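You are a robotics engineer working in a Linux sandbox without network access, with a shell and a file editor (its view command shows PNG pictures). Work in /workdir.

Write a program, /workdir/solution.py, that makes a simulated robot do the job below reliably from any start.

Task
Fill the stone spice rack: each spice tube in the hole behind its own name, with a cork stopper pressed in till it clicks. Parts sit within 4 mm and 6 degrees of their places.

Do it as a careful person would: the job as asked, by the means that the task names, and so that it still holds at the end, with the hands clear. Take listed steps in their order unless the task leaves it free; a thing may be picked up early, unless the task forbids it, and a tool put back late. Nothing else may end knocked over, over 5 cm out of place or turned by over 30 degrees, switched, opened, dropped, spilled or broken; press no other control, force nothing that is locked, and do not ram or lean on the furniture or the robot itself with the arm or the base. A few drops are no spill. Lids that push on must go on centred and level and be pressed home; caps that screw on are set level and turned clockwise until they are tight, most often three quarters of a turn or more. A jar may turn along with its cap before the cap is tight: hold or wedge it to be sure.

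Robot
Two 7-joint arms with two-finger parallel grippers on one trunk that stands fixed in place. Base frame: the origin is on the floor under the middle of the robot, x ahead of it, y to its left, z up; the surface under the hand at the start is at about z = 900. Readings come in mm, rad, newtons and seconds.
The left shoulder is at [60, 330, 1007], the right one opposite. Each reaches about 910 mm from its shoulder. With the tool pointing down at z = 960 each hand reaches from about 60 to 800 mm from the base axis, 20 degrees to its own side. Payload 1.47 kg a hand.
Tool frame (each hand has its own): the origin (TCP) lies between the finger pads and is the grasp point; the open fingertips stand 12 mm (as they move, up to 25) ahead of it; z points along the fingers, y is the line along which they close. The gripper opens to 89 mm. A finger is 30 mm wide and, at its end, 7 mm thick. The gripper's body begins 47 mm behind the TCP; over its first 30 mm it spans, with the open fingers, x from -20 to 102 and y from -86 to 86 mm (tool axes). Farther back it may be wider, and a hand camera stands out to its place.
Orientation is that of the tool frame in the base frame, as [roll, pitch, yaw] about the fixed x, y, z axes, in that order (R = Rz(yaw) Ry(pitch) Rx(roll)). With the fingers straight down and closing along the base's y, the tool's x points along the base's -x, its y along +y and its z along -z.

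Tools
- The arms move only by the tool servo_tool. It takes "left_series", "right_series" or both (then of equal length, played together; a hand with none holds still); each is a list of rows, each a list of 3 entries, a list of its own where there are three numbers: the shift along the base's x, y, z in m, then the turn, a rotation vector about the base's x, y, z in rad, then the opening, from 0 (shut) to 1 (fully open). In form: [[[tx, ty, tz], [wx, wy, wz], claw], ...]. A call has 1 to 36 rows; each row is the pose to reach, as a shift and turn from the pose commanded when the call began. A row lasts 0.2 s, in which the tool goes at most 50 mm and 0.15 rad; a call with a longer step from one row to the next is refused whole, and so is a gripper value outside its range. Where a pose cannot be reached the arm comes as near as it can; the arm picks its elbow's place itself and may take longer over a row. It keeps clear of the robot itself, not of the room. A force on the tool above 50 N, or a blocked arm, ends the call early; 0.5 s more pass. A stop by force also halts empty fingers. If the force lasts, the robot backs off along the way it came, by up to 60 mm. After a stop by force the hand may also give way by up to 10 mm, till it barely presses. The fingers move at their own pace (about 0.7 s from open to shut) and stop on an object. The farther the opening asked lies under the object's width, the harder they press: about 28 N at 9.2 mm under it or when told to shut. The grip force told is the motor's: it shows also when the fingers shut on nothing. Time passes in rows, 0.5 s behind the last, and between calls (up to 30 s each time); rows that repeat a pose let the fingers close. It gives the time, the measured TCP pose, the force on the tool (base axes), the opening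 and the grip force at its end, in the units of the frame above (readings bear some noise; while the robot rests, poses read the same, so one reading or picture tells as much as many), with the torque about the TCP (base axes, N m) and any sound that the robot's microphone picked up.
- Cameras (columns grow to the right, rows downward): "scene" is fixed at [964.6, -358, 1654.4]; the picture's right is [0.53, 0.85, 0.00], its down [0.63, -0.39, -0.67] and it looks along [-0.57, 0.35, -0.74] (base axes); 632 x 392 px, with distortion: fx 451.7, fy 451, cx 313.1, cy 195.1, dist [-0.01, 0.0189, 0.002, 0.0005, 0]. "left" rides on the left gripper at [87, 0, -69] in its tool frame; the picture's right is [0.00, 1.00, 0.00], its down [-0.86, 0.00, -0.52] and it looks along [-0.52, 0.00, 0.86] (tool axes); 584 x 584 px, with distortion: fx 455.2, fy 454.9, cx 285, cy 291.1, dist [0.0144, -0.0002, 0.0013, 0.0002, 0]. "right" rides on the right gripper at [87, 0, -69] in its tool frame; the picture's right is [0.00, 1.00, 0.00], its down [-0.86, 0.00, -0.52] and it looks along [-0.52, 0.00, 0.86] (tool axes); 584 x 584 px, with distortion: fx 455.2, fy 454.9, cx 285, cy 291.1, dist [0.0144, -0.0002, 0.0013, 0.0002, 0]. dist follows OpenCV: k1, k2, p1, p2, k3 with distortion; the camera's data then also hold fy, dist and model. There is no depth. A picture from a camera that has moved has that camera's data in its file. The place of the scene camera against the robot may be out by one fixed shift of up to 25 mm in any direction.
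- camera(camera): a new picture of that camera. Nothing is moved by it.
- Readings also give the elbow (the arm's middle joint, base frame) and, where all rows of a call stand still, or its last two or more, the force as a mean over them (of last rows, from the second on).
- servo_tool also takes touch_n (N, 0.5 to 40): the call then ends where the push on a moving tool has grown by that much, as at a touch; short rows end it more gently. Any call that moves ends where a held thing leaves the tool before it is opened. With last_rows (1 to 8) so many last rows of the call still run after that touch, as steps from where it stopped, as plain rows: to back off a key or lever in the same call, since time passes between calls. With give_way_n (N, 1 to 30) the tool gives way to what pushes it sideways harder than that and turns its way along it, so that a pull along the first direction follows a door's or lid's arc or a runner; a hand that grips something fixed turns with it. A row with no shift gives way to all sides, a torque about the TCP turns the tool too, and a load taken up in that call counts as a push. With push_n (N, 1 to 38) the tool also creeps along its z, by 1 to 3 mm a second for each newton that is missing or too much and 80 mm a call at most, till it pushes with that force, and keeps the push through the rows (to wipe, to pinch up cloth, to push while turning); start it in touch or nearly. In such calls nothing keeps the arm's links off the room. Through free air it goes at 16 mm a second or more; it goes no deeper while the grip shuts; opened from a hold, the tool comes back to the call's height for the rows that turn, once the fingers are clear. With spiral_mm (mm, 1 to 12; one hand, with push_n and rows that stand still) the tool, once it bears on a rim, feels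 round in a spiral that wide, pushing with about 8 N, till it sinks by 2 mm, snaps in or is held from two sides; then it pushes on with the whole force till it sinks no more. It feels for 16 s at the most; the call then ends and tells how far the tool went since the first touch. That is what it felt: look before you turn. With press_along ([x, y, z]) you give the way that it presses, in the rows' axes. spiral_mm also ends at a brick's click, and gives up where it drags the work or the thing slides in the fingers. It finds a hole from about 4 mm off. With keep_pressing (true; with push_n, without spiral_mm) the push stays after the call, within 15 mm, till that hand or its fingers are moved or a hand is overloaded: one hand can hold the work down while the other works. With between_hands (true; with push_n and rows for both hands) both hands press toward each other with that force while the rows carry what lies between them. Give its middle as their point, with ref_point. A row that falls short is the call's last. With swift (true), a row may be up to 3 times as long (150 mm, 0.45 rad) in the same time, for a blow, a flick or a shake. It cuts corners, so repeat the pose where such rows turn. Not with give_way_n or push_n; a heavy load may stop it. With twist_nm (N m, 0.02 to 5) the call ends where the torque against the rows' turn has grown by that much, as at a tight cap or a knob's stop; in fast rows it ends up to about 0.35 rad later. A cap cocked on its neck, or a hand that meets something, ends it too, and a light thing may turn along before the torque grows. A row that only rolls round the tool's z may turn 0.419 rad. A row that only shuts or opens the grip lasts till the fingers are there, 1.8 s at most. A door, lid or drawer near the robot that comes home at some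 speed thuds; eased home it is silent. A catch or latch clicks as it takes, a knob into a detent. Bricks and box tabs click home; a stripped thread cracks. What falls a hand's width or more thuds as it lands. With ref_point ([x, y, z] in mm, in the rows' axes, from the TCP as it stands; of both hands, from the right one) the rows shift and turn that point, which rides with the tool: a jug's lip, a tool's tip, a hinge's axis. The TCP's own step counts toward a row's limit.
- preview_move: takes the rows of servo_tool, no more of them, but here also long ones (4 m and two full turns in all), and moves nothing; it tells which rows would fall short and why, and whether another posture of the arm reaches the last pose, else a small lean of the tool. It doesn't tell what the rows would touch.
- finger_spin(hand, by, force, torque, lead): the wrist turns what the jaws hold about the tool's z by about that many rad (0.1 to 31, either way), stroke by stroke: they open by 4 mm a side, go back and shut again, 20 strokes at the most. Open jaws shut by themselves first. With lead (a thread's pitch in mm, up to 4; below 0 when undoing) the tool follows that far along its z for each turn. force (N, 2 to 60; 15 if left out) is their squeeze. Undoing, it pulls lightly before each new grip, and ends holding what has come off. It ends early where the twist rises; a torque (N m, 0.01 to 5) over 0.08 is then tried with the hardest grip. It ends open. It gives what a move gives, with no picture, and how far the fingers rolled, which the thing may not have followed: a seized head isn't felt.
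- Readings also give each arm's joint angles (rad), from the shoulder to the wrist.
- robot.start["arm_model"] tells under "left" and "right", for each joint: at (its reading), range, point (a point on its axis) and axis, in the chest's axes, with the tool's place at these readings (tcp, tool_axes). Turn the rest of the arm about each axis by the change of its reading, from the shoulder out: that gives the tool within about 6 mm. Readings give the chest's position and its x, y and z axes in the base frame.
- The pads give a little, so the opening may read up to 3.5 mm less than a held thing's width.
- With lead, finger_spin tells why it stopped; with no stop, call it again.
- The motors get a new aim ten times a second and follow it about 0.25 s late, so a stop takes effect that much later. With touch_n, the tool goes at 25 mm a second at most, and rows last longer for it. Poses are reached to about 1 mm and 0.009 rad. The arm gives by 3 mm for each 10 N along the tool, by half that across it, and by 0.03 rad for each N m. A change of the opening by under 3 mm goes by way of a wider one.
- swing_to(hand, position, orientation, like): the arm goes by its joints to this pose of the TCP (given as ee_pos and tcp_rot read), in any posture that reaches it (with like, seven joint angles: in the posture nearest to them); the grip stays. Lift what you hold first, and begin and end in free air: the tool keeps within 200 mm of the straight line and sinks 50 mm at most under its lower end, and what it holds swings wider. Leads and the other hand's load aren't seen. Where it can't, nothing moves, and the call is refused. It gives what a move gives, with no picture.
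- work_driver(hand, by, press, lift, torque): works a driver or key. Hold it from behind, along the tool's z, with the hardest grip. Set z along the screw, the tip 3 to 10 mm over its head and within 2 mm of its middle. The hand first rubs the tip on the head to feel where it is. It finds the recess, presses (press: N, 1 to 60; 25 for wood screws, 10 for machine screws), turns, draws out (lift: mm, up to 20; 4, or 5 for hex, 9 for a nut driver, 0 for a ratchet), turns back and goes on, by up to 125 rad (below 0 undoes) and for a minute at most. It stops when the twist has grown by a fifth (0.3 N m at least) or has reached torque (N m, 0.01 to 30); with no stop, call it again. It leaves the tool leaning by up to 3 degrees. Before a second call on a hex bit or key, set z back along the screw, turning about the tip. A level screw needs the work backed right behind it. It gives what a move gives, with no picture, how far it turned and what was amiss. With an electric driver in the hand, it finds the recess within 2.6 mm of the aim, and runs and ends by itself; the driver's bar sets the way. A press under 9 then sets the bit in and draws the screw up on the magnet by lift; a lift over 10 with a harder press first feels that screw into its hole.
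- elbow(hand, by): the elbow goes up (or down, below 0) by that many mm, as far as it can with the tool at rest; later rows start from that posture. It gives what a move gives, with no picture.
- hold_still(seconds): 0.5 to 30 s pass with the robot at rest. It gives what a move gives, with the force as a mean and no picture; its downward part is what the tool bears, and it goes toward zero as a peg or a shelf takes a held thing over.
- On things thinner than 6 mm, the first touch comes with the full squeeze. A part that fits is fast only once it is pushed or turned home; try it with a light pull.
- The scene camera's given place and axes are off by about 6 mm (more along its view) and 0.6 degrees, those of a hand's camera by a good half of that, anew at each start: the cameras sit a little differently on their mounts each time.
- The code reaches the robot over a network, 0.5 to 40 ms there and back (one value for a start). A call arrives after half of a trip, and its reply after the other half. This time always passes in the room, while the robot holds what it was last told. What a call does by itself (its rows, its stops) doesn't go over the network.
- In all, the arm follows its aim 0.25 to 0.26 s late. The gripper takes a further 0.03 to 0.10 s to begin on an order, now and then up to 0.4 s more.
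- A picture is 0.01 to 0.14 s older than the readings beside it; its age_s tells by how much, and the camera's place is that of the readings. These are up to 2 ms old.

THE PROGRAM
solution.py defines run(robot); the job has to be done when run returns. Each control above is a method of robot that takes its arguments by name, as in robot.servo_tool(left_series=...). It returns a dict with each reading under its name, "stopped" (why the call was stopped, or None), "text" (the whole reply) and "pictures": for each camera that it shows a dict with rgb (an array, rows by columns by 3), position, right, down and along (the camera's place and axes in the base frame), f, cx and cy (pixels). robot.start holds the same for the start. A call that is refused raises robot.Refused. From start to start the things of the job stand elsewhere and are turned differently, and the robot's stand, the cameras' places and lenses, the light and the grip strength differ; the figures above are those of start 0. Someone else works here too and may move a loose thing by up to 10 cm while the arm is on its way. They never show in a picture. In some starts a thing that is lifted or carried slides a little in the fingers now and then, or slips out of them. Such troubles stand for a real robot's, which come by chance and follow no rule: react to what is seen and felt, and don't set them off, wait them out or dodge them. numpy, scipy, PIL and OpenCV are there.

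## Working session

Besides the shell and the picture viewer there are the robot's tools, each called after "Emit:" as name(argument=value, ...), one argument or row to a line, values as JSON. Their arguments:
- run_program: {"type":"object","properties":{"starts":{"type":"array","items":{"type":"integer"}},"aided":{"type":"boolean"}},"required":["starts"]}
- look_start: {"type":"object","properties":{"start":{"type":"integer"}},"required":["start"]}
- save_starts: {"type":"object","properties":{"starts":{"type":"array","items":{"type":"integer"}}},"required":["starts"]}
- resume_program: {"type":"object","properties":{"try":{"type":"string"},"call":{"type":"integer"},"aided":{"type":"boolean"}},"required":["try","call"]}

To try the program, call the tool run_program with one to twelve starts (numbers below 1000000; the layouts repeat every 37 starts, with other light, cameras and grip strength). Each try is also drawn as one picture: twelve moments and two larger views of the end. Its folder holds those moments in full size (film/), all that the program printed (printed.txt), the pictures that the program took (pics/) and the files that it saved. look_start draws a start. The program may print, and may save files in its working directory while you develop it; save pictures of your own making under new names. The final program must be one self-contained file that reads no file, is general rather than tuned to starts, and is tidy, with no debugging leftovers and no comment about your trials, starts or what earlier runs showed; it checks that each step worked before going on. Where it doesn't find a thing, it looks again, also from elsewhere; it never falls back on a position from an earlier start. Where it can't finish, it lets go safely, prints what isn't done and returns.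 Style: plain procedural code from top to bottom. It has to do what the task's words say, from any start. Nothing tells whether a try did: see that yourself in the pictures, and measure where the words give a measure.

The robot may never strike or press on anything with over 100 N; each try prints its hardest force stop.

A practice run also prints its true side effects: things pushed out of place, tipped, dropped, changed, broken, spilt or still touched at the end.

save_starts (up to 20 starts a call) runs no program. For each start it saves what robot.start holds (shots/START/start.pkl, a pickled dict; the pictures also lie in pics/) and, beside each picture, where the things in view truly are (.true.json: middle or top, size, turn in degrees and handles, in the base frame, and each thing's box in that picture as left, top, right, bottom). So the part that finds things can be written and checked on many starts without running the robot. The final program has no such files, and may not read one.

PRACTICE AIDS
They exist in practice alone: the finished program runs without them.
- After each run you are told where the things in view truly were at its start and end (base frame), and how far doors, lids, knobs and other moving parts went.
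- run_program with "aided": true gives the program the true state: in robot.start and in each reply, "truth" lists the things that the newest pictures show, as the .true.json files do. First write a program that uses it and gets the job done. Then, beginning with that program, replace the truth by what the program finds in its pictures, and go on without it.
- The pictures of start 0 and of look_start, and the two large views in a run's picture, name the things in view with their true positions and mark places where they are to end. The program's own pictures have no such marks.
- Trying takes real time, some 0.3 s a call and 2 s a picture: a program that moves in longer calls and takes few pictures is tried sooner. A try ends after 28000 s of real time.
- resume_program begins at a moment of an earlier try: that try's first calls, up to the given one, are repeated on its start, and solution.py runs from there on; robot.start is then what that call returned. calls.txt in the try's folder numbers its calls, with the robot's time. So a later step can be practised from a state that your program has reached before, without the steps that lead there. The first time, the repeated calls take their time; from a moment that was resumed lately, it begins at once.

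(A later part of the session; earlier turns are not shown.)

```bash
cd /workdir; cat src/45_fallen.py src/50_planning.py
```

```text
# ---------------------------------------------------------------- finding a part that has fallen


def standing_out(contrast, part):
    """Three numbers for a colour relative to the wood: how dark it is, and the two hues that tell this part best."""
    red, green, blue = np.moveaxis(contrast, -1, 0)
    dark, reddish, yellowish = np.maximum(-red - 0.2, 0) / 0.4, (red - green) / 0.3, (green - blue) / 0.6
    tan = np.maximum(green - 0.6 * red - 0.4 * blue, 0) / 0.08 * (red > -0.35)
    numbers = np.clip(np.stack([dark, reddish, tan if part is CORK else yellowish], -1), -1, 1)
    return np.float32(numbers * ((1, 0.4, 0.7) if part is CORK else (0.7, 1, 1)))


def against_wood(view, part):
    """The view with a layer that tells how each pixel stands out from the table; what isn't table is hidden."""
    colour = view["log"] - np.log(wood_colour(view) + 14)
    foreign = np.abs(colour - colour.mean(2, keepdims=True)).max(2) > 0.2
    size = int(45 * view["K"][0, 0] / (view["at"][2] - TABLE)) | 1
    disc = cv2.getStructuringElement(cv2.MORPH_ELLIPSE, (size, size))
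    free = view["free"] * (1 - cv2.dilate(cv2.morphologyEx(np.uint8(foreign), cv2.MORPH_OPEN, disc), np.ones((5, 5))))
    wood = (free * ~foreign * (np.abs(colour[..., 0]) < 0.25))[..., None]
    around = cv2.GaussianBlur(colour * wood, (0, 0), 15) / (cv2.GaussianBlur(wood, (0, 0), 15)[..., None] + 0.02)
    return {**view, "free": free, "contrast": standing_out(colour - around, part)}


def pieces(thing):
    """A part as cylinders along its axis, its band first: radius, lower and upper end, and how it stands out."""
    if thing["part"] is CORK:
        shapes = [(14.7, 14.7, 27, (110, 59, 25)), (11.2, 0, 14.7, (202, 140, 75))]
    else:
        shapes = [(13.5, 41.5, 86, 0.85 * np.array(LABELS[thing["name"]]) - (0, 0, 15)),
                  (13.3, 0, 41.5, 0.5 * np.add(LOOKS[thing["name"]][1], (130, 100, 85))),
                  (13.3, 86, 110, (175, 128, 90))]
    return [(*shape, standing_out(np.log(np.add(colour, 14) / np.add(WOOD, 14)), thing["part"]))
            for *shape, colour in shapes]


def band_height(part):
    return (part["band"][1] + part["band"][2]) / 2


def leaning(heading, lean):
    return np.sin(lean) * flat(heading) + np.cos(lean) * UP


def portrait(eye, thing, foot, axis):
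    """Points that cover a part and a margin round it as seen from the eye, and what to expect at each."""
    middle, size = foot + axis * thing["part"]["height"] / 2, thing["part"]["height"] / 2 + 12
    side = unit(np.cross(eye - middle, axis + 1e-3))
    cells = level_grid((0, 0), 1, 1 / 12, 0).reshape(-1, 3)
    points = middle + 25 * cells[:, :1] * side + size * cells[:, 1:2] * unit(np.cross(eye - middle, side))
    rays = (points - foot)[:, None] + np.arange(-40, 40)[:, None] * unit(points - eye)[:, None]
    heights = rays @ axis
    radii = np.sqrt(np.maximum((rays ** 2).sum(-1) - heights ** 2, 0))
    wanted, nearest = np.zeros_like(points), np.full(len(points), np.inf)
    for radius, low, high, looks in pieces(thing):
        inside = (radii < radius) & (heights > low) & (heights < high)
        hit = inside.any(1) & (inside.argmax(1) < nearest)
        wanted[hit], nearest[hit] = looks, inside.argmax(1)[hit]
    return points, wanted


def likeness_at(view, thing, middle, axis, shifts):
    """How well (up to 1) the view shows the part with its band's middle here, for each of the shifts."""
    points, wanted = portrait(view["at"], thing, middle - axis * band_height(thing["part"]), axis)
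    pixels = project(view, points) + (project(view, middle + shifts) - project(view, middle))[:, None]
    seen, free = read_pixels(view["contrast"], pixels), read_pixels(view["free"], pixels)[..., None]
    seen = (seen - (seen * free).sum(1, keepdims=True) / (free.sum(1, keepdims=True) + 1e-6)) * free
    seen, wanted = seen.reshape(len(shifts), -1), (wanted - wanted.mean(0)).ravel()
    return seen @ unit(wanted) / np.maximum(np.linalg.norm(seen, axis=1), 0.7 * np.linalg.norm(wanted))


def resting_guesses(views, thing, place):
    """Ways in which the part may rest near this place, the likeliest first: likeness, x, y, heading, lean, z."""
    shifts, guesses = level_grid((0, 0), 15, 2.5, 0).reshape(-1, 3), []
    for lean, height in thing["part"]["rests"]:
        for heading in np.arange(24) * np.pi / 12 if 0 < lean < np.pi else [0]:
            middle, axis = at_height(place, TABLE + height), leaning(heading, lean)
            likeness = np.mean([likeness_at(view, thing, middle, axis, shifts) for view in views], 0)
            guesses.append((likeness.max(), *(middle + shifts[likeness.argmax()])[:2], heading, lean, middle[2]))
    return sorted(guesses, reverse=True)


def fit_resting(views, thing, place):
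    """The foot and axis of the part that the views show resting near this place, or None."""
    part, fits = thing["part"], []
    views, weight = [against_wood(view, part) for view in views], 1.0 if part is CORK else 0.3
    for _, x, y, heading, lean, z in resting_guesses(views, thing, place)[:10]:
        def pose_of(numbers):
            axis = leaning(numbers[2], lean)
            return at_height(numbers, z) - axis * band_height(part), axis

        numbers, share = fit_outline(views, part["band"], pose_of, [x, y, heading], (3, 1.5, 1), np.array([5, 5, 0.3]))
        foot, axis = pose_of(numbers)
        likeness = np.mean([likeness_at(view, thing, at_height(numbers, z), axis, np.zeros((1, 3))) for view in views])
        fits.append((likeness + weight * (share - 0.5), foot, axis))
        log("fit_resting", round(likeness, 2), round(share, 2), numbers, lean)
    score, foot, axis = max(fits, key=lambda fit: fit[0])
    return (foot, axis) if score > (0.62 if part is CORK else 0.45) else None


def spot_strays(job, view, thing, middle):
    """Places where the view may show this part resting on the table, the likeliest first."""
    view = against_wood(without(view, job, standing(job), rack=True), thing["part"])
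    grid, band = level_grid(middle, 280, 2.5, TABLE + 15), pieces(thing)[0][3]
    seen = sample(view, "contrast", grid) * sample(view, "free", grid)[..., None]
    like = np.clip(seen @ band / (band @ band), 0, 1) * (unit(seen) @ unit(band)) ** 2
    foreign = np.clip(2 * np.linalg.norm(seen, axis=-1) - 0.6, 0, 1)
    blobs = cv2.GaussianBlur(like, (0, 0), 4) * (1 - cv2.GaussianBlur(foreign, (0, 0), 16)) ** 2
    guesses = [resting_guesses([view], thing, place)[0] for place in peaks(blobs, grid, 0.06, 35, 6)]
    log("spot_strays", np.array(guesses))
    least = 0.55 if thing["part"] is CORK else 0.38
    return [at_height(guess[1:], TABLE + 15) for guess in sorted(guesses, reverse=True) if guess[0] > least]


def find_fallen(job, thing, last_place):
    """Searches the table for a part, working outward from its last place; gives its foot and axis, or None."""
    spots = [np.array([x, y, TABLE]) for x in (480, 740) for y in (-450, -175, 100, 380)]
    tried = []
    for spot in [at_height(last_place, TABLE)] + sorted(spots, key=lambda spot: np.linalg.norm(spot - last_place)):
        hand = hand_for(spot, job["working"] or "right")
        for place in spot_strays(job, look_at(job, hand, spot, SURVEY_HEIGHT), thing, spot)[:3]:
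            hand = hand_for(place, hand)
            if place[0] > 280 and np.linalg.norm(place - SHOULDERS[hand]) < 800 \
                    and all(np.linalg.norm(place - other) > 8 for other in tried):
                tried.append(place)
                views = [look_at(job, hand, place, FREE_HEIGHT + higher, tilt=tilt)
                         for higher, tilt in ((0, LOOK_TILT), (40, 0.17))]
                pose = fit_resting([without(view, job, standing(job), rack=True) for view in views], thing, place)
                if pose:
                    log_fallen(job, thing, pose)
                    return pose
    return None
# ---------------------------------------------------------------- choosing how to hold the hand


def box_points(low, high, spacing):
    """Points on the faces of a box."""
    lines = [np.linspace(a, b, int((b - a) / spacing) + 2) for a, b in zip(low, high)]
    points = np.array(list(itertools.product(*lines)))
    return points[((points == low) | (points == high)).any(1)]


def hand_points(gap):
    finger = np.vstack([box_points(low, high, 7) for low, high in finger_boxes(gap)])
    return np.vstack([finger, finger * [1, -1, 1]] + [box_points(low, high, 14) for low, high in HAND_BOXES])


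def obstacles(job, *left_out):
    """What stands on the table as upright cylinders: x, y, radius, top."""
    things = [thing for thing in standing(job) if all(thing is not other for other in left_out)]
    posts = [(*thing["foot"][:2], thing["part"]["radius"], thing["foot"][2] + thing["part"]["height"])
             for thing in things]
    posts += [(*on_body(job["rack"], (x, y), 0)[:2], radius, RACK_TOP) for x, y, radius in RACK_DISCS]
    posts += [(*place[:2], 17, TABLE + 30) for place in lying_places(job)]
    return np.array(posts + [(*socket[:2], 50, TABLE + 30) for socket in job["sockets"]])


def clearance(points, place, headings, posts):
    """For each heading, the least distance to the posts of points that are given relative to a place at heading 0."""
    heights, spokes = points[:, 2] + place[2], points[:, 0] + 1j * points[:, 1]
    least = np.full(len(headings), 50.0)
    for x, y, radius, top in posts:
        offset = complex(x - place[0], y - place[1])
        near = (heights < top + 15) & (np.abs(np.abs(spokes) - abs(offset)) < radius + 15)
        if near.any():
            aside = np.abs(spokes[near] - offset * np.exp(-1j * headings)[:, None]) - radius
            least = np.minimum(least, np.maximum(aside, heights[near] - top).min(1))
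    return least


def foot_in_tool(part, tilt):
    """Where the foot of an upright part lies in the tool frame when it is gripped at this tilt."""
    return np.array([-part["grip"] * np.sin(tilt), 0, part["ahead"] + part["grip"] * np.cos(tilt)])


def heading_costs(job, hand, foot, grip, tilt, points, posts):
    """How awkward each heading is for a hand that has a part's foot here (grip: that foot in the tool frame)."""
    axes = Rotation.from_rotvec(HEADINGS[:, None] * UP).as_matrix() @ tool_axes(0, tilt)
    places, pointing = foot - axes @ grip, axes[:, :, 2]
    span = np.maximum(stretch(hand, places, pointing), stretch(hand, places + 45 * UP, pointing))
    wrists = places - WRIST_BEHIND * pointing
    twist = np.abs(wrap(HEADINGS - bearing(hand, wrists.T)))
    outward = np.abs(wrists[:, 1]) - max(abs(SHOULDERS[hand][1]) + 70, abs(foot[1]) + 40)
    folded = 330 - np.linalg.norm((wrists - SHOULDERS[hand]) * [1, 1, 0.7], axis=1)
    cost = ((np.maximum(span - 585, 0) / 40) ** 2 + (twist / 1.5) ** 2 * (0.5 + 2 * np.sin(tilt) ** 2)
            + (np.maximum(outward, 0) / 30) ** 2 + (np.maximum(folded, 0) / 50) ** 2)
    parked = PARKING[other_hand(hand)]
    cost += (np.maximum(240 - np.linalg.norm((places - parked)[:, :2], axis=1), 0) / 40) ** 2
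    for place, heading in job["balked"]:
        cost += 3 * (np.linalg.norm(place - foot) < 20) * np.exp(-((HEADINGS - heading) / 0.25) ** 2)
    able = (span < ARM_SPAN) & (twist < 2.3) & (outward < 80)
    if able.any():
        points = (points - grip) @ tool_axes(0, tilt).T
        room = clearance(points, foot, HEADINGS[able], posts)
        pots = [(*pot[:2], POT_RADIUS + POT_HANDLE, POT_TOP) for pot in job["pots"]]
        cost[able] += np.where(room > 1.5, 4 * np.maximum(1 - room / 9, 0) ** 2, np.inf)
        cost[able] += np.clip(1 - clearance(points, foot, HEADINGS[able], pots) / 12, 0, 3) ** 2
    return np.where(able, cost, np.inf)


def grip_costs(job, hand, part, foot, gap, posts):
    """The cost of each tilt (rows) and heading (columns) for a grip on a part that stands here."""
    points = hand_points(gap)
    return np.array([heading_costs(job, hand, foot, foot_in_tool(part, tilt), tilt, points, posts) for tilt in TILTS])


def best_carry(take, put):
    """Cost, tilt and taking heading of the best way between two grips; the tilt stays the same on the way."""
    total = take.min(1) + put.min(1) + ((TILTS - np.radians(27)) / np.radians(20)) ** 2
    return total.min(), TILTS[total.argmin()], HEADINGS[take[total.argmin()].argmin()]


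def taking_costs(job, hand, thing):
    return grip_costs(job, hand, thing["part"], thing["foot"], thing["part"]["open"], obstacles(job, thing))


def seating_costs(job, hand, part, hole):
    posts = obstacles(job, in_hole(job, TUBE, hole))
    return grip_costs(job, hand, part, hole_place(job["rack"], hole, part["seat"]), part["loose"], posts)


def fitting(job, part, hole):
    """The loose parts of this kind that may go to this hole now."""
    if in_hole(job, part, hole) or (part is CORK and not in_hole(job, TUBE, hole)):
        return []
    return [thing for thing in loose(job, part) if part is CORK or thing["name"] == job["names"][hole]]


def as_if_seated(job, seats):
    """The job as it will stand once these seats (kind of part and hole) are taken."""
    more = [{"part": part, "hole": hole, "foot": hole_place(job["rack"], hole, part["seat"])} for part, hole in seats]
    return {**job, "things": job["things"] + more}


def as_if_gone(job, things):
    return {**job, "things": [thing for thing in job["things"] if all(thing is not gone for gone in things)]}


def next_hole(job, part, holes):
    """The one of these holes to fill next: the row is filled from the end that leaves the hands the most room."""
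    totals = []
    for sequence in (holes, holes[::-1]):
        total = 0
        for k, hole in enumerate(sequence):
            later = as_if_seated(job, [(part, before) for before in sequence[:k]])
            total += min(20, *(best_carry(0 * TILTS[:, None], seating_costs(later, hand, part, hole))[0]
                               + 4 * ((hand == "left") != (part is TUBE)) for hand in SHOULDERS))
        totals.append((total, sequence[0]))
    log("next_hole", totals)
    return min(totals)[1]


def when_done(job):
    return as_if_seated(job, [(part, hole) for part in (TUBE, CORK) for hole in range(7)
                              if not in_hole(job, part, hole)])


def awkwardness(job, thing):
    return min(taking_costs(job, hand, thing).min() for hand in SHOULDERS)


def in_the_way(job):
    """A cork that the filled rack would hem in, or the tube beside a cork that is hemmed in already, or None."""
    for cork in loose(job, CORK):
        gaps = [np.linalg.norm(hole_place(job["rack"], hole, TABLE) - cork["foot"]) for hole in range(7)]
        later = awkwardness(when_done(job), cork) if min(gaps) < 130 else 0
        if later > 6:
            now = awkwardness(job, cork)
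            log("in_the_way", cork["foot"], now, later)
            if now < later - 2:
                return cork
            uncorked = [tube for tube in racked(job) if not in_hole(job, CORK, tube["hole"])]
            if np.isinf(now) and uncorked and np.isfinite(awkwardness(as_if_gone(job, uncorked), cork)):
                return min(uncorked, key=lambda tube: gaps[tube["hole"]])
    return None


def free_spots(job, *left_out):
    """Places on the table, among the things on it and well clear of them; those between the hands come first."""
    posts = np.vstack([obstacles(job, *left_out)] + [(*pot[:2], POT_RADIUS + POT_HANDLE, 0) for pot in job["pots"]])
    job["extent"] = cv2.convexHull(np.float32(np.vstack([job["extent"], obstacles(job)[:, :2]])))[:, 0]
    grid = level_grid((560, 0), 400, 10, TABLE).reshape(-1, 3)
    inside = np.array([cv2.pointPolygonTest(job["extent"], (x, y), True) for x, y, _ in grid])
    room = (np.linalg.norm(grid[:, None, :2] - posts[:, :2], axis=2) - posts[:, 2]).min(1)
    farthest = np.max([np.linalg.norm(grid - shoulder, axis=1) for shoulder in SHOULDERS.values()], 0)
    worth = np.minimum(room, 75) + 0.6 * np.minimum(inside, 45) - 0.2 * farthest
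    return peaks(np.where((room > 30) & (inside > 0), worth, -np.inf), grid, -1e3, 60, 6)


def cheapest(plans):
    """The best of these plans, each of which begins with its cost, without that cost."""
    best = min(plans, key=lambda plan: plan[0], default=[np.inf])
    log("plan", [x.get("name", "cork") if isinstance(x, dict) else np.round(x, 2) if isinstance(x, float) else x for x in best])
    if np.isinf(best[0]):
        raise Setback("no hand can get there")
    return best[1:]


def plan_step(job, things, hole):
    """How to get one of the things on toward the hole: tilt, heading, thing, hand and a spot on the table or None.

    The way leads over a spot on the table where the hand that takes the thing can't seat it well with that grip.
    """
    part = things[0]["part"]
    seating = {hand: seating_costs(job, hand, part, hole) for hand in SHOULDERS}
    taking = [(thing, hand, taking_costs(job, hand, thing)) for thing in things for hand in SHOULDERS]
    plans = [(*best_carry(take + (hand != job["working"]), seating[hand]), thing, hand, None)
             for thing, hand, take in taking]
    if min(plan[0] for plan in plans) > 6:
        thing, hand, take = min(taking, key=lambda option: option[2].min())
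        for spot in free_spots(job, thing):
            there = {side: grip_costs(job, side, part, spot, part["open"], obstacles(job, thing)) for side in SHOULDERS}
            onward = min(best_carry(there[side], seating[side])[0] for side in SHOULDERS)
            cost, tilt, heading = best_carry(take, there[hand])
            plans.append((cost + onward + 4, tilt, heading, thing, hand, spot))
    return cheapest(plans)


def plan_aside(job, thing):
    """Like plan_step, to a spot on the table where the thing stays easy to take."""
    part, posts, plans = thing["part"], obstacles(when_done(job), thing), []
    for hand in SHOULDERS:
        take = taking_costs(job, hand, thing)
        plans += [(*best_carry(take, grip_costs(job, hand, part, spot, part["open"], posts)), thing, hand, spot)
                  for spot in free_spots(job, thing)]
    return cheapest(plans)


def low_grip(height, tilt):
    """Where in the tool frame a point at this height over the table lies when the fingertips just clear the table."""
    room, slant = height - 2, abs(np.sin(tilt)) + 1e-6
    overlap = max((room - 15 * slant) / np.cos(tilt), 3)
    aside = np.clip(15 - (room - overlap * np.cos(tilt)) / slant, 0, 15)
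    return np.array([-np.sign(tilt) * aside, 0, 25 - overlap])


def turning_plans(job, part, foot, axis):
    """The ways to grip a fallen part so that a change of tilt turns it up: cost, hand, heading, tilt and that change.

    One that is upside down gets a quarter turn. One that lies the wrong way round for that is only put elsewhere.
    """
    lean, middle, plans = np.arccos(axis[2]), foot + part["grip"] * axis, []
    points, posts = hand_points(part["open"] + 10), obstacles(job)
    for hand, tilt in itertools.product(SHOULDERS, np.radians(np.arange(-24, 58, 3))):
        costs = heading_costs(job, hand, middle, low_grip(middle[2] - TABLE, tilt), tilt, points, posts)
        for sense in (1, -1):
            heading = np.arctan2(sense * axis[1], sense * axis[0]) if lean < 3 else HEADINGS[costs.argmin()]
            turn = sense * (lean if lean < 3 else 1.4)
            turn *= part["tilts"][0] < tilt + turn < part["tilts"][1]
            cost = costs[np.abs(HEADINGS - heading).argmin()] + abs(tilt - 0.3) + abs(tilt + turn - 0.3)
            if abs(heading) < HEADINGS[-1] and np.isfinite(cost):
                plans.append((cost + 20 * (turn == 0), hand, heading, tilt, turn))
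    return plans


def held_tilt(job, hand, otherwise=LOOK_TILT):
    """The tilt at which the held part is upright; for an empty hand, the other tilt given."""
    held = job["held"][hand]
    return np.arctan2(held["axis"][0], -held["axis"][2]) if held else otherwise


def putting_heading(job, hand, foot, posts):
    """The best heading to bring the held part's foot down here with a clear way in, or None."""
    held, tilt = job["held"][hand], held_tilt(job, hand)
    points = hand_points(held["part"]["loose"])
    costs = heading_costs(job, hand, foot, held["foot"], tilt, points, posts)
    ring = held["part"]["radius"] * flat_ring(16)
    for k in np.argsort(costs)[:np.isfinite(costs).sum()]:
        axes = tool_axes(HEADINGS[k], tilt)
        body = np.vstack([points @ axes.T, axes @ held["foot"] + ring])
        path = way_up(hand, foot - axes @ held["foot"] + 45 * UP, axes, safe_height(job, hand))
        if all(clearance(body, place, np.zeros(1), posts)[0] > 1.5 for place in path):
            log("putting", round(costs[k], 1), np.degrees([tilt, HEADINGS[k]]))
            return HEADINGS[k]
    return None
```

```bash
cd /workdir; cat src/60_handling.py; cat dev/devlog.py
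```

```text
# ---------------------------------------------------------------- handling the parts


def refit(view, thing, slack):
    """The foot of a thing that the view shows within this distance of its known place, or None."""
    radius, _, top, _ = thing["part"]["band"]
    grid = level_grid(thing["foot"], slack + radius + 6, 0.8, thing["foot"][2] + top)
    score = ring_map([view], grid, radius) * (np.linalg.norm((grid - thing["foot"])[..., :2], axis=-1) < slack)
    starts = [thing["foot"]] + [place - top * UP for place in peaks(score, grid, 0.2, 3, 2)]
    foot, share = max((fit_standing([view], thing["part"]["band"], start) for start in starts), key=lambda fit: fit[1])
    log("refit", thing.get("name"), foot - thing["foot"], round(share, 2))
    clear = share > (0.45 if thing["part"] is TUBE else 0.55)
    return foot if clear and np.linalg.norm(foot - thing["foot"]) < slack else None


def is_that_tube(job, view, tube):
    """Whether the label and the spice in view may be those of this tube."""
    names = [other["name"] for other in standing(job, TUBE)]
    costs = name_costs(view, tube["foot"], [other["foot"] for other in standing(job, TUBE) if other is not tube], names)
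    log("is_that_tube", costs[names.index(tube["name"])] - costs.min())
    return costs[names.index(tube["name"])] < costs.min() + 9


def close_on(job, hand, thing, place, axes):
    """Goes down to this pose and shuts the fingers on the part."""
    part = thing["part"]
    reach(job, hand, way_up(hand, place, axes, hand_pose(job, hand)[0][2])[-2::-1], axes, step=5, touch_n=4)
    set_gap(job, hand, 0)
    if abs(finger_gap(job, hand) - 2 * part["radius"] + 1) > 3:
        set_gap(job, hand, part["open"])
        lose(job, thing, "the fingers did not close on the part")


def take(job, hand, thing, tilt, heading):
    """Grips a standing part from above and lifts it."""
    part, axes = thing["part"], tool_axes(heading, tilt)
    grip = axes @ foot_in_tool(part, tilt)
    job["gap"][hand], job["trying"] = part["open"], (thing["foot"], heading)
    travel(job, hand, thing["foot"] - grip, axes)
    for above in (55,) if part is TUBE else (150, 55):
        reach(job, hand, way_up(hand, thing["foot"] - grip + above * UP, axes, hand_pose(job, hand)[0][2])[::-1],
              axes, touch_n=4)
        view = look(job, hand)
        if above > 100:
            note_corks(job, view, thing["foot"], 130)
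        foot = refit(view, thing, 6 if part is TUBE else 12)
        if foot is None or (part is TUBE and not is_that_tube(job, view, thing)):
            lose(job, thing, "a part is no longer where it was")
        thing["foot"] = foot
        log_truth(job, thing.get("name", "cork"), foot)
    close_on(job, hand, thing, foot - grip, axes)
    note_hold(job, hand, thing, look(job, hand))
    rise(job, hand)


def foot_to(job, hand, foot, heading):
    """The TCP's place and axes that have the held part upright with its foot here."""
    axes = tool_axes(heading, held_tilt(job, hand))
    return foot - axes @ job["held"][hand]["foot"], axes


def come_down(job, hand, foot, heading):
    place, axes = foot_to(job, hand, foot, heading)
    path = way_up(hand, place, axes, safe_height(job, hand))[::-1]
    travel(job, hand, path[0], axes)
    reach(job, hand, path, axes, touch_n=4)


def hover_over_hole(job, hand, hole):
    """Brings the held part just over its hole, looking at the rack and at the part on the way; gives the heading."""
    part = job["held"][hand]["part"]
    for _ in range(5):
        seat, tilt = hole_place(job["rack"], hole, part["seat"]), held_tilt(job, hand)
        heading = putting_heading(job, hand, seat, obstacles(job, in_hole(job, TUBE, hole)))
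        if heading is None:
            raise Setback("the hand can't get to the hole with this grip")
        job["trying"] = (seat, heading)
        aim = on_body(job["rack"], 0.7 * HOLES[hole] - (0, 15), RACK_TOP) - 25 * flat(heading)
        view = look_at(job, hand, aim, safe_height(job, hand), heading)
        see_held(job, hand, view)
        if check_rack(job, view) is None:
            find_rack(job, hand)
        if np.linalg.norm(hole_place(job["rack"], hole, seat[2]) - seat) > 5 or abs(held_tilt(job, hand) - tilt) > 0.06:
            continue
        come_down(job, hand, hole_place(job["rack"], hole, mouth_height(part) + 18), heading)
        view = look(job, hand)
        see_held(job, hand, view)
        if check_rack(job, view, trust=3.0) is not None or not shows_rack(job, view):
            log_truth(job, "rack", job["rack"])
            return heading
    raise Setback("the rack could not be made out from close by")


def mouth_height(part):
    """The height of the opening that a part goes into."""
    return RACK_TOP if part is TUBE else HOLE_FLOOR + TUBE["height"]


def foot_height(job, hand):
    return held_pose(job, hand)[0][2]


def lower(job, hand, z, force):
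    """Lowers the held part straight down until its foot is at this height or it meets this force; tells if it did."""
    way = z - foot_height(job, hand)
    shifts = np.linspace(0, way, min(int(abs(way) / 2.5), 35) + 2)[1:, None] * UP
    reply = play(job, hand, shifts, 0 * shifts, touch_n=force)
    check_hold(job, hand)
    log("lower", round(foot_height(job, hand), 1))
    return bool(reply["stopped"])


def feel_for_opening(job, hand):
    stay(job, hand, push_n=8, spiral_mm=5, press_along=[0, 0, -1])
    check_hold(job, hand)
    log("spiral", round(foot_height(job, hand), 1))


def insert(job, hand, hole, heading):
    """Puts the held part into its opening, feeling for it if need be. Tells whether it went home."""
    part = job["held"][hand]["part"]
    mouth = mouth_height(part)
    reach(job, hand, *foot_to(job, hand, hole_place(job["rack"], hole, mouth + 6) + DEV_MISS(), heading), settle=2, touch_n=4)
    job["clicked"] = False
    lower(job, hand, part["seat"] - 6, 3)
    if foot_height(job, hand) > mouth - 8 and not job["clicked"]:
        feel_for_opening(job, hand)
    for force in part["pushes"]:
        high = foot_height(job, hand) - part["seat"]
        if high < mouth - 8 - part["seat"] and (high > 2.5 if part is TUBE else force == 7 or not job["clicked"]):
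            lower(job, hand, part["seat"] - min(force, 14), force)
    high = foot_height(job, hand) - part["seat"]
    return -4 < high < 8 if part is TUBE else job["clicked"]


def let_go(job, hand, foot, hole):
    held = job["held"][hand]
    set_gap(job, hand, held["part"]["loose"])
    job["held"][hand] = None
    held["thing"].update(foot=foot, hole=hole)
    rise(job, hand)


def is_seated(job, hand, thing):
    """Whether a look from beside the row shows the part upright in its place."""
    aside = 75 * flat(job["rack"][2] + np.pi / 2)
    aside *= np.sign(aside @ (SHOULDERS[hand] - thing["foot"]) + 1e-9)
    for side in (1, -1, 1):
        view = look_at(job, hand, thing["foot"] + side * aside, FREE_HEIGHT, attitude(hand_pose(job, hand)[1])[0])
        moved = check_rack(job, view) is None
        foot, share = fit_standing([view], thing["part"]["band"], thing["foot"])
        log("is_seated", foot - thing["foot"], round(share, 2))
        if share > 0.45 and np.linalg.norm(foot - thing["foot"]) < 3:
            return True
        if moved:
            find_rack(job, hand)
    return False


def seat(job, hand, hole):
    """Seats the held tube in this hole, or presses the held cork into the tube there."""
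    thing = job["held"][hand]["thing"]
    for _ in range(3):
        if insert(job, hand, hole, hover_over_hole(job, hand, hole)):
            let_go(job, hand, hole_place(job["rack"], hole, thing["part"]["seat"]), hole)
            if not is_seated(job, hand, thing):
                lose(job, thing, "a part does not sit where it was put")
            return
        job["balked"].append(job["trying"])
        rise(job, hand)
    set_down(job, hand, free_spots(job))
    lose(job, thing, "a part would not go in")


def set_down(job, hand, spots):
    """Puts the held part on the table at the first of the spots that the hand can get to."""
    for spot in spots:
        heading = putting_heading(job, hand, spot, obstacles(job))
        if heading is None:
            continue
        job["trying"] = (spot, heading)
        come_down(job, hand, spot + 45 * UP, heading)
        if "skin" in job["held"][hand]:
            see_held(job, hand, look(job, hand))
        reach(job, hand, *foot_to(job, hand, spot + 14 * UP, heading), step=5, touch_n=4)
        if lower(job, hand, TABLE - 25, 3) and foot_height(job, hand) < TABLE + 8:
            let_go(job, hand, at_height(held_pose(job, hand)[0], TABLE), None)
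            return
        rise(job, hand)
    raise Setback("there is no place to put the part down")


def turn_up(job, thing, foot, axis, plan):
    """Takes a fallen part, turns it toward upright and puts it down. Tells whether it was turned all the way."""
    part, (hand, heading, tilt, turn) = thing["part"], plan
    middle, axes = foot + part["grip"] * axis, tool_axes(heading, tilt)
    grip, lean, up = low_grip(middle[2] - TABLE, tilt), np.arccos(axis[2]) - abs(turn), UP @ tool_axes(0, tilt + turn)
    thing["foot"], job["gap"][hand], job["trying"] = middle, part["open"] + 10, (middle, heading)
    travel(job, hand, middle - axes @ grip, axes)
    close_on(job, hand, thing, middle - axes @ grip, axes)
    depths = [(part["grip"] - end) * np.cos(lean) + radius * np.sin(lean)
              for radius, *ends, _ in pieces(thing) for end in ends]
    fingertips = ((grip - hand_points(2 * part["radius"])) @ up).max() + 1
    job["held"][hand] = {"thing": thing, "part": part, "foot": grip - max(*depths, fingertips) * up, "axis": up}
    set_down(job, hand, free_spots(job))
    return lean < 0.1


def recover(job, thing):
    """Searches for a part that is missing and stands it up if it has fallen; a tube may have dropped into its hole."""
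    part, name = thing["part"], thing.get("name")
    if part is TUBE:
        hole = job["names"].index(name)
        thing.update(foot=hole_place(job["rack"], hole, HOLE_FLOOR), hole=hole)
        if is_seated(job, hand_for(thing["foot"]), thing):
            job["things"].append(thing)
            return
    last_place = job["lost"]["foot"] if job["lost"] else at_height(job["rack"], TABLE)
    thing.update(foot=job["lying"].pop(name, [last_place])[0], hole=None)
    for _ in range(5):
        pose = find_fallen(job, thing, thing["foot"])
        if pose is None:
            return
        foot, axis = pose
        if axis[2] > 0.9:
            job["things"].append({**thing, "foot": foot})
            return
        plans = turning_plans(job, part, foot, axis)
        if not plans:
            job["lying"][name] = [foot + along * axis for along in np.arange(7, part["height"], 13)]
            return
        if turn_up(job, thing, foot, axis, cheapest(plans)) and part is TUBE:
            job["things"].append(thing)
            find_tubes(job)
            return


import pickle as _pk, time as _tm
np.set_printoptions(suppress=True, precision=2, linewidth=220, legacy="1.25")
_LOG = open("log.txt", "w"); _N = {"pic": 0, "call": 0, "truth": {}}
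_RNG = np.random.default_rng(5)
def log(*a): print(*a, file=_LOG, flush=True)
def _truth(r):
    if r.get("truth"): _N["truth"] = r["truth"]
def log_reply(job, control, arguments, r):
    _N["call"] += 1
    hand = arguments.get("hand") or ("left" if "left_series" in arguments else "right")
    p, R = hand_pose(job, hand)
    ex = [l for l in r["text"].split("\n") if not l.startswith(("left_", "right_", "chest", "time_s", "left joints", "right joints"))]
    opt = {k: v for k, v in arguments.items() if k in ("touch_n", "push_n", "by")}
    log(f"  #{_N['call']} t{r['time_s']} {control[:5]} {hand[0]}", opt or "", p, np.degrees(attitude(R)).round(1), "F", r[hand + "_ft_force"], "g", r[hand + "_finger_gap"],
        "el", np.round(r[hand + "_elbow"]).astype(int), "q", np.round(r[hand + "_joint angles"], 1), ex or "")
def log_picture(job, hand, picture):
    _N["pic"] += 1; _N["call"] += 1
    _pk.dump({k: v for k, v in job.items() if k != "robot"} | {"hand": hand, "pic": {k: v for k, v in picture.items() if k != "rgb"}, "now": {k: v for k, v in job["now"].items() if k != "pictures"}, "truth": _N["truth"]}, open(f"j{_N['pic']:03d}.pkl", "wb"))
    log("  PIC", _N["pic"], hand, "cpu", round(_tm.process_time()))
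def log_truth(job, name, places, more=""):
    T = [t for t in _N["truth"] if (name in t["name"])]
    if not T: return
    if name == "rack": log("TRUTH rack", places[:2] - T[0]["centre"][:2], round(np.degrees(wrap(places[2] - np.radians(T[0]["yaw"]))), 1)); return
    for p in np.reshape(places, (-1, 3)):
        t = min(T, key=lambda t: np.linalg.norm(p[:2] - t["centre"][:2])); log("TRUTH", name, p, p[:2] - t["centre"][:2], more)
def DEV_MISS():
    m = MISS * flat(_RNG.uniform(0, 7))
    if MISS: log("DEV_MISS", m)
    return m
MISS = 0
_run = run
def run(robot):
    cam = robot.camera
    def camera(**k):
        r = cam(**k); _truth(r); return r
    robot.camera = camera
    _run(robot)
def log_held(job, hand):
    f, a = held_pose(job, hand); part = job["held"][hand]["part"]; c = f + a * part["height"] / 2
    T = [t for t in _N["truth"] if t["name"].endswith(("tube", "stopper"))]
    if T:
        t = min(T, key=lambda t: np.linalg.norm(c - t["centre"])); e = t["centre"] - c
        log("TRUTH held", e, t["tilt"], "BIG" if np.abs(e).max() > 2.2 or t["tilt"] > 3 else "")

def log_fallen(job, thing, pose):
    c = pose[0] + pose[1] * thing["part"]["height"] / 2
    T = [t for t in _N["truth"] if t["name"].endswith(("tube", "stopper"))]
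    t = min(T, key=lambda t: np.linalg.norm(c - t["centre"])) if T else None
    log("FALLEN", thing.get("name", "cork"), c, pose[1], t and (t["name"], t["centre"], t["yaw"], t["tilt"]))
DROPS = ()
_take = take
def take(job, hand, thing, tilt, heading):
    _take(job, hand, thing, tilt, heading)
    _N["takes"] = _N.get("takes", 0) + 1
    if _N["takes"] in DROPS:
        rng = np.random.default_rng(int(thing["foot"][0]))
        p, R = hand_pose(job, hand)
        if thing["part"] is TUBE:
            s = free_spots(job)[rng.integers(2)]; travel(job, hand, s, tool_axes(bearing(hand, s), tilt))
        else:
            move(job, hand, p - UP * rng.uniform(60, 130), touch_n=4)
        d = flat(rng.uniform(0, 7)) * rng.uniform(0, 15) + UP * rng.uniform(0, 10)
        order(job, "servo_tool", **{hand + "_series": [[(d * (i + 1) / 1000).tolist(), [0, 0, 0], 0.0 if i < 1 else 0.5] for i in range(4)]})
        move(job, hand, hand_pose(job, hand)[0] + 30 * UP); stay(job, hand)
        log("DROPPED", thing.get("name", "cork"), hand_pose(job, hand)[0])
        check_hold(job, hand)
```

```bash
cd /workdir; cat src/10_camera.py src/15_shapes.py src/20_rack.py
```

```text
# ---------------------------------------------------------------- pictures


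def flat(angle):
    return np.array([np.cos(angle), np.sin(angle), 0.0])


def at_height(point, z):
    return np.array([point[0], point[1], z], float)


def wrap(angle):
    return (angle + np.pi) % (2 * np.pi) - np.pi


def make_view(picture, mount=np.zeros(6), gap=None):
    """A picture with its camera; mount is the camera's shift and turn from its given place."""
    u, _, vt = np.linalg.svd(np.stack([picture["right"], picture["down"], picture["along"]], 1).astype(float))
    rgb = np.asarray(picture["rgb"], np.float32)
    view = {"given": (np.array(picture["position"], float), u @ vt),
            "K": np.array([[picture["f"], 0, picture["cx"]], [0, picture.get("fy", picture["f"]), picture["cy"]],
                           [0, 0, 1.0]]),
            "dist": np.array(picture.get("dist", np.zeros(5)), float),
            "rgb": rgb, "log": np.log(cv2.GaussianBlur(rgb, (0, 0), 0.7) + 14),
            "free": np.ones(rgb.shape[:2], np.float32)}
    view["free"][[0, 1, -2, -1]] = view["free"][:, [0, 1, -2, -1]] = 0
    view = remount(view, mount)
    if gap is not None:
        mask_fingers(view, gap)
    return view


def remount(view, mount):
    place, axes = view["given"]
    return {**view, "mount": mount, "at": place + axes @ mount[:3],
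            "axes": axes @ Rotation.from_rotvec(mount[3:]).as_matrix()}


def project(view, points):
    q = (np.asarray(points, float) - view["at"]) @ view["axes"]
    depth = np.maximum(q[..., 2], 1e-3)
    x, y = np.clip(q[..., 0] / depth, -1.6, 1.6), np.clip(q[..., 1] / depth, -1.6, 1.6)
    k1, k2, p1, p2, k3 = view["dist"]
    r2 = np.minimum(x * x + y * y, 1.5)
    gain = 1 + r2 * (k1 + r2 * (k2 + r2 * k3))
    u = x * gain + 2 * p1 * x * y + p2 * (r2 + 2 * x * x)
    v = y * gain + p1 * (r2 + 2 * y * y) + 2 * p2 * x * y
    return np.stack([u, v], -1) * np.diag(view["K"])[:2] + view["K"][:2, 2]


def onto_plane(view, pixels, z):
    """Where the rays of these pixels meet the level plane at height z."""
    plain = cv2.undistortPoints(np.asarray(pixels, float).reshape(-1, 1, 2), view["K"], view["dist"]).reshape(-1, 2)
    rays = np.c_[plain, np.ones(len(plain))] @ view["axes"].T
    return view["at"] + rays * ((z - view["at"][2]) / rays[:, 2])[:, None]


def read_pixels(image, pixels):
    listed = np.zeros((-(-pixels[..., 0].size // 1024) * 1024, 2), np.float32)
    listed[:pixels[..., 0].size] = pixels.reshape(-1, 2)
    values = cv2.remap(image, listed.reshape(-1, 1024, 2), None, cv2.INTER_LINEAR)
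    return values.reshape((-1,) + image.shape[2:])[:pixels[..., 0].size].reshape(pixels.shape[:-1] + image.shape[2:])


def sample(view, layer, points):
    return read_pixels(view[layer], project(view, points))


def level_grid(middle, span, step, z):
    ticks = np.arange(-span, span + step / 2, step)
    x, y = np.meshgrid(middle[0] + ticks, middle[1] + ticks, indexing="ij")
    return np.stack([x, y, np.full_like(x, z)], -1)


def blank_out(view, corners, margin=3):
    """Marks the outline of these points as hidden."""
    hull = cv2.convexHull(np.round(project(view, corners)).astype(np.int32))
    cv2.fillConvexPoly(view["free"], hull, 0)
    cv2.polylines(view["free"], [hull], True, 0, 2 * margin)


def mask_fingers(view, gap):
    place, axes = view["given"]
    tool = axes @ CAMERA_AXES.T
    tcp = place - tool @ CAMERA_AT
    for low, high in finger_boxes(gap):
        for side in (1, -1):
            corners = np.array(list(itertools.product(*zip(low, high)))) * [1, side, 1]
            blank_out(view, tcp + corners @ tool.T, 3 if view["mount"].any() else 24)


def find_edges(view, points, normals, reach, sign=0):
    """Shift along each normal to the strongest edge (sign: +1 grows brighter, 0 any change), and its strength."""
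    steps = np.linspace(-reach - 0.5, reach + 0.5, int(8 * reach) + 5)
    pixels = project(view, points[:, None] + steps[:, None] * normals[:, None])
    slope = gaussian_filter1d(read_pixels(view["log"], pixels), 1.0, axis=1, order=1, mode="nearest")
    slope /= np.linalg.norm(pixels[:, -1] - pixels[:, 0], axis=1)[:, None, None] / (len(steps) - 1) + 1e-6
    slope = sign * slope.mean(2) if sign else np.sqrt((slope ** 2).mean(2))
    best = 1 + np.argmax(slope[:, 1:-1] * (1 - 0.4 * (steps[1:-1] / reach) ** 2), 1)
    before, peak, after = (slope[np.arange(len(points)), best + k] for k in (-1, 0, 1))
    fine = np.clip(0.5 * (before - after) / np.minimum(before - 2 * peak + after, -1e-6), -1, 1)
    shift = steps[best] + fine * (steps[1] - steps[0])
    seen = read_pixels(view["free"], pixels).min(1) > 0.99
    return shift, np.where(seen, np.maximum(peak, 1e-3), 0)


def shifted_sum(layer, offsets, step):
    """For each cell, the sum of the layer at these offsets (mm) from it."""
    cells = np.round(np.asarray(offsets)[:, :2] / step).astype(int)
    pad = np.abs(cells).max() + 1
    wide = cv2.copyMakeBorder(layer, pad, pad, pad, pad, cv2.BORDER_CONSTANT, value=0)
    total = np.zeros_like(layer)
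    for i, j in cells + pad:
        total += wide[i:i + layer.shape[0], j:j + layer.shape[1]]
    return total


def tint(rgb):
    """Colour without brightness: a vector whose direction is the hue and whose length the saturation."""
    r, g, b = np.moveaxis(rgb / (rgb.max(-1, keepdims=True) + 8), -1, 0)
    return (r - (g + b) / 2) + 1j * 0.866 * (g - b)


def like_label(rgb, name):
    """0 to 1: how well colours fit the label of this spice."""
    seen, wanted = tint(rgb), tint(np.array(LABELS[name], float))
    hue = np.exp(-(np.angle(seen * np.conj(wanted)) / 0.35) ** 2)
    return (hue * np.clip((np.abs(seen) - 0.12) / 0.15, 0, 1)).astype(np.float32)


def colour_gap(seen, wanted, cast=0.0):
    """How much two colours differ; their brightness counts for less than their hue."""
    miss = np.log(np.asarray(seen, float) + 25) - np.log(np.asarray(wanted, float) + 25) - cast
    shade = miss.mean(-1, keepdims=True)
    return ((miss - shade) ** 2).sum(-1) + 0.5 * shade[..., 0] ** 2


def name_colours(colours, names):
    """Gives each colour one of the names; the light's strength and cast are fitted along with it."""
    seen, wanted = np.asarray(colours, float), np.array([LABELS[name] for name in names], float)
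    cast = np.log(seen + 25).mean(0) - np.log(wanted + 25).mean(0)
    return [names[k] for k in linear_sum_assignment(colour_gap(seen[:, None], wanted[None], cast))[1]]
# ---------------------------------------------------------------- round things in pictures


def unit(vector):
    return vector / (np.linalg.norm(vector, axis=-1, keepdims=True) + 1e-9)


def flat_ring(count):
    angles = np.arange(count) * 2 * np.pi / count
    return np.c_[np.cos(angles), np.sin(angles), np.zeros(count)]


def ring_map(views, grid, radius, faint=0.04):
    """For each cell of a level grid, how clearly (0 to 1) the views show a circle of this radius round it."""
    step = grid[1, 0, 0] - grid[0, 0, 0]
    ticks = np.arange(-int(radius / step) - 3, int(radius / step) + 4) * step
    spoke = ticks[:, None] + 1j * ticks[None]
    ring = np.exp(-((np.abs(spoke) - radius) / step) ** 2)
    ring /= ring.sum()
    facing = ring * np.exp(2j * np.angle(spoke))
    total, in_view = 0, 0
    for view in views:
        pixels = project(view, grid)
        image = cv2.GaussianBlur(read_pixels(view["log"], pixels), (0, 0), 0.6)
        free = cv2.erode(read_pixels(view["free"], pixels), np.ones((3, 3)))
        slope = np.gradient(image, axis=0) + 1j * np.gradient(image, axis=1)
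        edge = (slope ** 2).mean(2)
        edge *= free / (np.abs(edge) + faint ** 2)
        total += sum(cv2.filter2D(np.float32(part(edge)), -1, part(facing), borderType=cv2.BORDER_CONSTANT)
                     for part in (np.real, np.imag))
        in_view += cv2.filter2D(free, -1, ring, borderType=cv2.BORDER_CONSTANT)
    return total / np.maximum(in_view + 0.1, 0.6)


def peaks(score, grid, least, apart, count):
    """The places of the highest scores, no two of them close together."""
    score, found = score.copy(), []
    while len(found) < count and score.max() > least:
        cell = np.unravel_index(np.argmax(score), score.shape)
        found.append(grid[cell])
        score[np.linalg.norm(grid - grid[cell], axis=-1) < apart] = -np.inf
    return found


def band_outline(eye, foot, axis, radius, low, high, bevel):
    """Points on the outline of a band round an axis, each with the direction that crosses the outline there.

    The outline is the upper circle, the near halves of the lower circle and of the bevel, and the two sides.
    """
    to_eye = eye - foot - axis * ((eye - foot) @ axis)
    near, distance = unit(to_eye + 1e-6), np.linalg.norm(to_eye)
    edge = np.arccos(min(radius / max(distance, 1e-6), 1.0))
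    arcs = [(radius, high, angle, 0) for angle in np.arange(48) * np.pi / 24]
    if bevel:
        arcs += [(radius - bevel, high + bevel, angle, 0) for angle in np.linspace(-1.2, 1.2, 13)]
    if distance > radius + 4:
        arcs += [(radius, low, angle, 0) for angle in np.linspace(-edge, edge, 21)]
        arcs += [(radius, z, angle, 1) for z in np.arange(low + 5, high - 4, 6) for angle in (edge, -edge)]
    radii, heights, angles, upright = np.array(arcs).T[..., None]
    spokes = np.cos(angles) * near + np.sin(angles) * np.cross(axis, near)
    points = foot + radii * spokes + heights * axis
    return points, unit(np.cross(points - eye, np.where(upright, axis, np.cross(axis, spokes))))


def outline_score(view, points, across):
    """How strongly (0 to 1) the picture shows edges at these points; leading axes of points are kept."""
    half = across * np.linalg.norm(points - view["at"], axis=-1, keepdims=True) / view["K"][0, 0]
    one, two = project(view, points + half), project(view, points - half)
    contrast = np.linalg.norm(read_pixels(view["log"], one) - read_pixels(view["log"], two), axis=-1)
    free = read_pixels(view["free"], one)
    return (contrast / (contrast + 0.15) * free).sum(-1) / (free.sum(-1) + 0.1 * free.shape[-1])


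def fit_outline(views, shape, pose_of, start, reaches, spread):
    """Moves a band (shape: radius, low, high, bevel) onto the edges in the views.

    pose_of turns the numbers that are fitted into the band's foot and axis; spread is how far each may stray.
    Gives the numbers and the share of the outline in view that lies on an edge.
    """
    numbers, share = np.array(start, float), 0.0
    for reach in reaches:
        foot, axis = pose_of(numbers)
        marks, in_view = [], 0
        for view in views:
            points, across = band_outline(view["at"], foot, axis, *shape)
            shift, strength = find_edges(view, points, across, reach)
            marks.append(np.c_[points - foot, across, shift][strength > 0.015])
            in_view += (strength > 0).sum()
        marks = np.vstack(marks)
        if len(marks) < 15:
            return numbers, 0.0

        def misses(trial):
            new_foot, new_axis = pose_of(trial)
            moved = new_foot - foot + np.cross(np.cross(axis, new_axis), marks[:, :3])
            return np.r_[(moved * marks[:, 3:6]).sum(1) - marks[:, 6], 0.2 * (trial - start) / spread]

        fit = least_squares(misses, numbers, loss="cauchy", f_scale=reach / 4, x_scale=spread)
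        numbers, share = fit.x, (np.abs(fit.fun[:len(marks)]) < 0.45).sum() / in_view
    return numbers, share


def fit_standing(views, shape, foot, reaches=(2.0, 1.0, 0.7), rise=0.01):
    """Refines the foot of an upright thing (rise: how unsure its height is); also gives the share that fits."""
    return fit_outline(views, shape, lambda place: (place, UP), foot, reaches, np.array([5.0, 5.0, rise]))
# ---------------------------------------------------------------- seeing the rack


def on_body(pose, local, z):
    """Base-frame points of a thing that lies flat at pose (x, y, heading)."""
    local = np.asarray(local, float)
    return at_height(pose, z) + local[..., :1] * flat(pose[2]) + local[..., 1:2] * flat(pose[2] + np.pi / 2)


def hole_place(pose, hole, z=RACK_TOP):
    return on_body(pose, HOLES[hole], z)


def rack_outline(empty_holes):
    """Points and normals of the edges on the rack's top that grow brighter along the normal."""
    ring = flat_ring(24)[:, :2]
    points = [HOLES[k] + HOLE_RADIUS * ring for k in empty_holes]
    normals = [ring] * len(points)
    along, across = np.arange(-146, 147, 4.0), np.linspace(-30.5, -10.5, 7)
    for y, sign in ((STRIP[1], -1), (STRIP[0], 1)):
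        points.append(np.c_[along, np.full_like(along, y)])
        normals.append(np.tile([0, sign], (len(along), 1)))
    for x, _ in HOLES:
        for side in (1, -1):
            points.append(np.c_[np.full_like(across, x + side * LABEL_HALF), across])
            normals.append(np.tile([side, 0], (len(across), 1)))
    kinds = np.concatenate([np.full(len(p), 0 if k < len(empty_holes) else 1 if k < len(empty_holes) + 2 else 2)
                            for k, p in enumerate(points)])
    return np.vstack(points), np.vstack(normals).astype(float), kinds


def search_rack(view, middle, span, names=None):
    """The rack's rough pose, from its grey top and its row of labels."""
    step = 3.0
    grid = level_grid(middle, span + 160, step, RACK_TOP)
    rgb, free = sample(view, "rgb", grid), sample(view, "free", grid)
    colour, bright = tint(rgb), rgb.max(-1)
    wood = np.abs(colour) > 0.2
    if wood.sum() < 50:
        return np.array([middle[0], middle[1], 0.0])
    wood_tint = np.median(colour[wood].real) + 1j * np.median(colour[wood].imag)
    stone = np.clip(3 - 4 * np.abs(colour) / abs(wood_tint), 0, 1) * (bright < 0.85 * np.median(bright[wood]))
    stone = ((stone - 0.3) * free).astype(np.float32)
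    unlike_wood = np.clip(np.abs(np.angle(colour * np.conj(wood_tint))) / 0.3 - 0.3, 0, 1)
    labels = {name: like_label(rgb, name) * unlike_wood * free for name in LABELS}
    layers = [labels[name] for name in names] if names else [np.max(list(labels.values()), 0)] * 7
    layers = [layer.astype(np.float32) for layer in layers]
    top = [(x, y) for x in np.linspace(-152, 152, 15) for y in (0, 33)]
    beside = [(x, 46) for x in np.linspace(-150, 150, 8)] + [(x, y) for x in (-166, 166) for y in (0, 15, 30)]
    label = np.array([(x, y) for x in (-15, 0, 15) for y in (-28, -11)])
    best = (-np.inf, None)
    for heading in np.radians(np.arange(0, 360, 2.5)):
        origin = (0, 0, heading)
        score = shifted_sum(stone, on_body(origin, top, 0), step)
        score -= 0.5 * shifted_sum(stone, on_body(origin, beside, 0), step)
        for (x, _), layer in zip(HOLES, layers):
            score += shifted_sum(layer, on_body(origin, label + [x, 0], 0), step)
        cell = np.unravel_index(np.argmax(score), score.shape)
        if score[cell] > best[0]:
            best = (score[cell], np.array([*grid[cell][:2], heading]))
    return best[1]


def rack_misses(view, pose, marks):
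    """How far (mm) each marked edge pixel lies from its place on the rack."""
    pixels, local, normals, _ = marks
    return ((onto_plane(view, pixels, RACK_TOP) - on_body(pose, local, RACK_TOP))
            * on_body((0, 0, pose[2]), normals, 0)).sum(1)


def fit_rack(view, start, empty_holes, trust=0.0):
    """Refines the pose on the edges of holes and labels: pose, edge marks, share of the edges in view that fit.

    With trust, the pose is held toward the one given, so that a small piece of the rack is enough.
    A camera that hasn't been calibrated may show the rack a little too large or too small.
    """
    local, normals, kinds = rack_outline(empty_holes)
    stiffness = np.r_[trust * np.array([1, 1, 300]), 0.5, 0.5, 0.5, 1e3 if view["mount"].any() else 20]
    first = numbers = np.r_[start, 0, 0, 0, 0]
    for reach in (2.0, 1.2) if trust else (7.0, 4.0, 2.0, 1.2):
        points = on_body(numbers, local * (1 + numbers[6]), RACK_TOP)
        towards = on_body((0, 0, numbers[2]), normals, 0)
        shift, strength = find_edges(view, points, towards, reach, 1)
        good = strength > 0.03
        if good.sum() < (8 if trust else 40):
            return numbers[:3], None, 0.0
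        marks = (project(view, points + shift[:, None] * towards)[good], local[good], normals[good], kinds[good])
        leverage = (marks[1] * marks[2]).sum(1)
        fit = least_squares(lambda v: np.r_[rack_misses(view, v, marks) - v[3:6][marks[3]] - v[6] * leverage,
                                            stiffness * (v - first)],
                            numbers, loss="cauchy", f_scale=reach / 4, x_scale=[1, 1, 0.01, 1, 1, 1, 0.01])
        numbers = fit.x
    close = np.abs(fit.fun[:good.sum()]) < 0.6
    pinned = trust > 0 or (np.abs(marks[2][close, 0]) > 0.7).sum() >= 12
    return numbers[:3], tuple(m[close] for m in marks), pinned * close.sum() / (strength > 0).sum()


def label_colours(view, pose):
    """The colour of each label on the rack; None where it is hidden."""
    patch = np.array([(x, y) for x in np.linspace(-16, 16, 9) for y in (-31.5, -30, -11, -9.5)])
    colours = []
    for x, _ in HOLES:
        points = on_body(pose, patch + [x, 0], RACK_TOP)
        seen = sample(view, "free", points) > 0.99
        colours.append(np.median(sample(view, "rgb", points)[seen], 0) if seen.sum() > 10 else None)
    return colours


def overhang(view, pose):
    """How much the rack's top differs in colour from end to end: much where the pose is out by a hole."""
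    points = on_body(pose, [[(x, y) for y in range(0, 33, 4)] for x in np.arange(-3.5, 4) * PITCH], RACK_TOP)
    free, rgb = sample(view, "free", points) > 0.99, sample(view, "rgb", points)
    colours = np.array([tint(np.median(row[seen], 0)) for row, seen in zip(rgb, free) if seen.sum() > 2] or [0])
    return np.abs(colours - np.median(colours.real) - 1j * np.median(colours.imag)).max() + 8 - len(colours)


def solve_mount(sightings, pose):
    """The camera's error on its mount and the rack's pose that agree with all sightings, and the misfit in mm."""
    def misses(v):
        parts = [(rack_misses(remount(view, v[:6]), v[6:9], marks) - v[9 + 3 * k:12 + 3 * k][marks[3]])
                 * 250 / (view["at"][2] - RACK_TOP) for k, (view, marks) in enumerate(sightings)]
        return np.concatenate(parts + [v[:3] * 0.05, v[3:6] * 30, v[9:] * 0.5])

    extra = 3 * len(sightings)
    start = np.r_[np.zeros(6), pose, np.zeros(extra)]
    scale = np.r_[1, 1, 1, 0.003, 0.003, 0.003, 1, 1, 0.005, np.ones(extra)]
    fit = least_squares(misses, start, x_scale=scale)
    fit = least_squares(misses, fit.x, x_scale=scale, loss="soft_l1", f_scale=0.2)
    return fit.x[:6], fit.x[6:9], float(np.sqrt(np.mean(fit.fun[:-6 - extra] ** 2)))
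```

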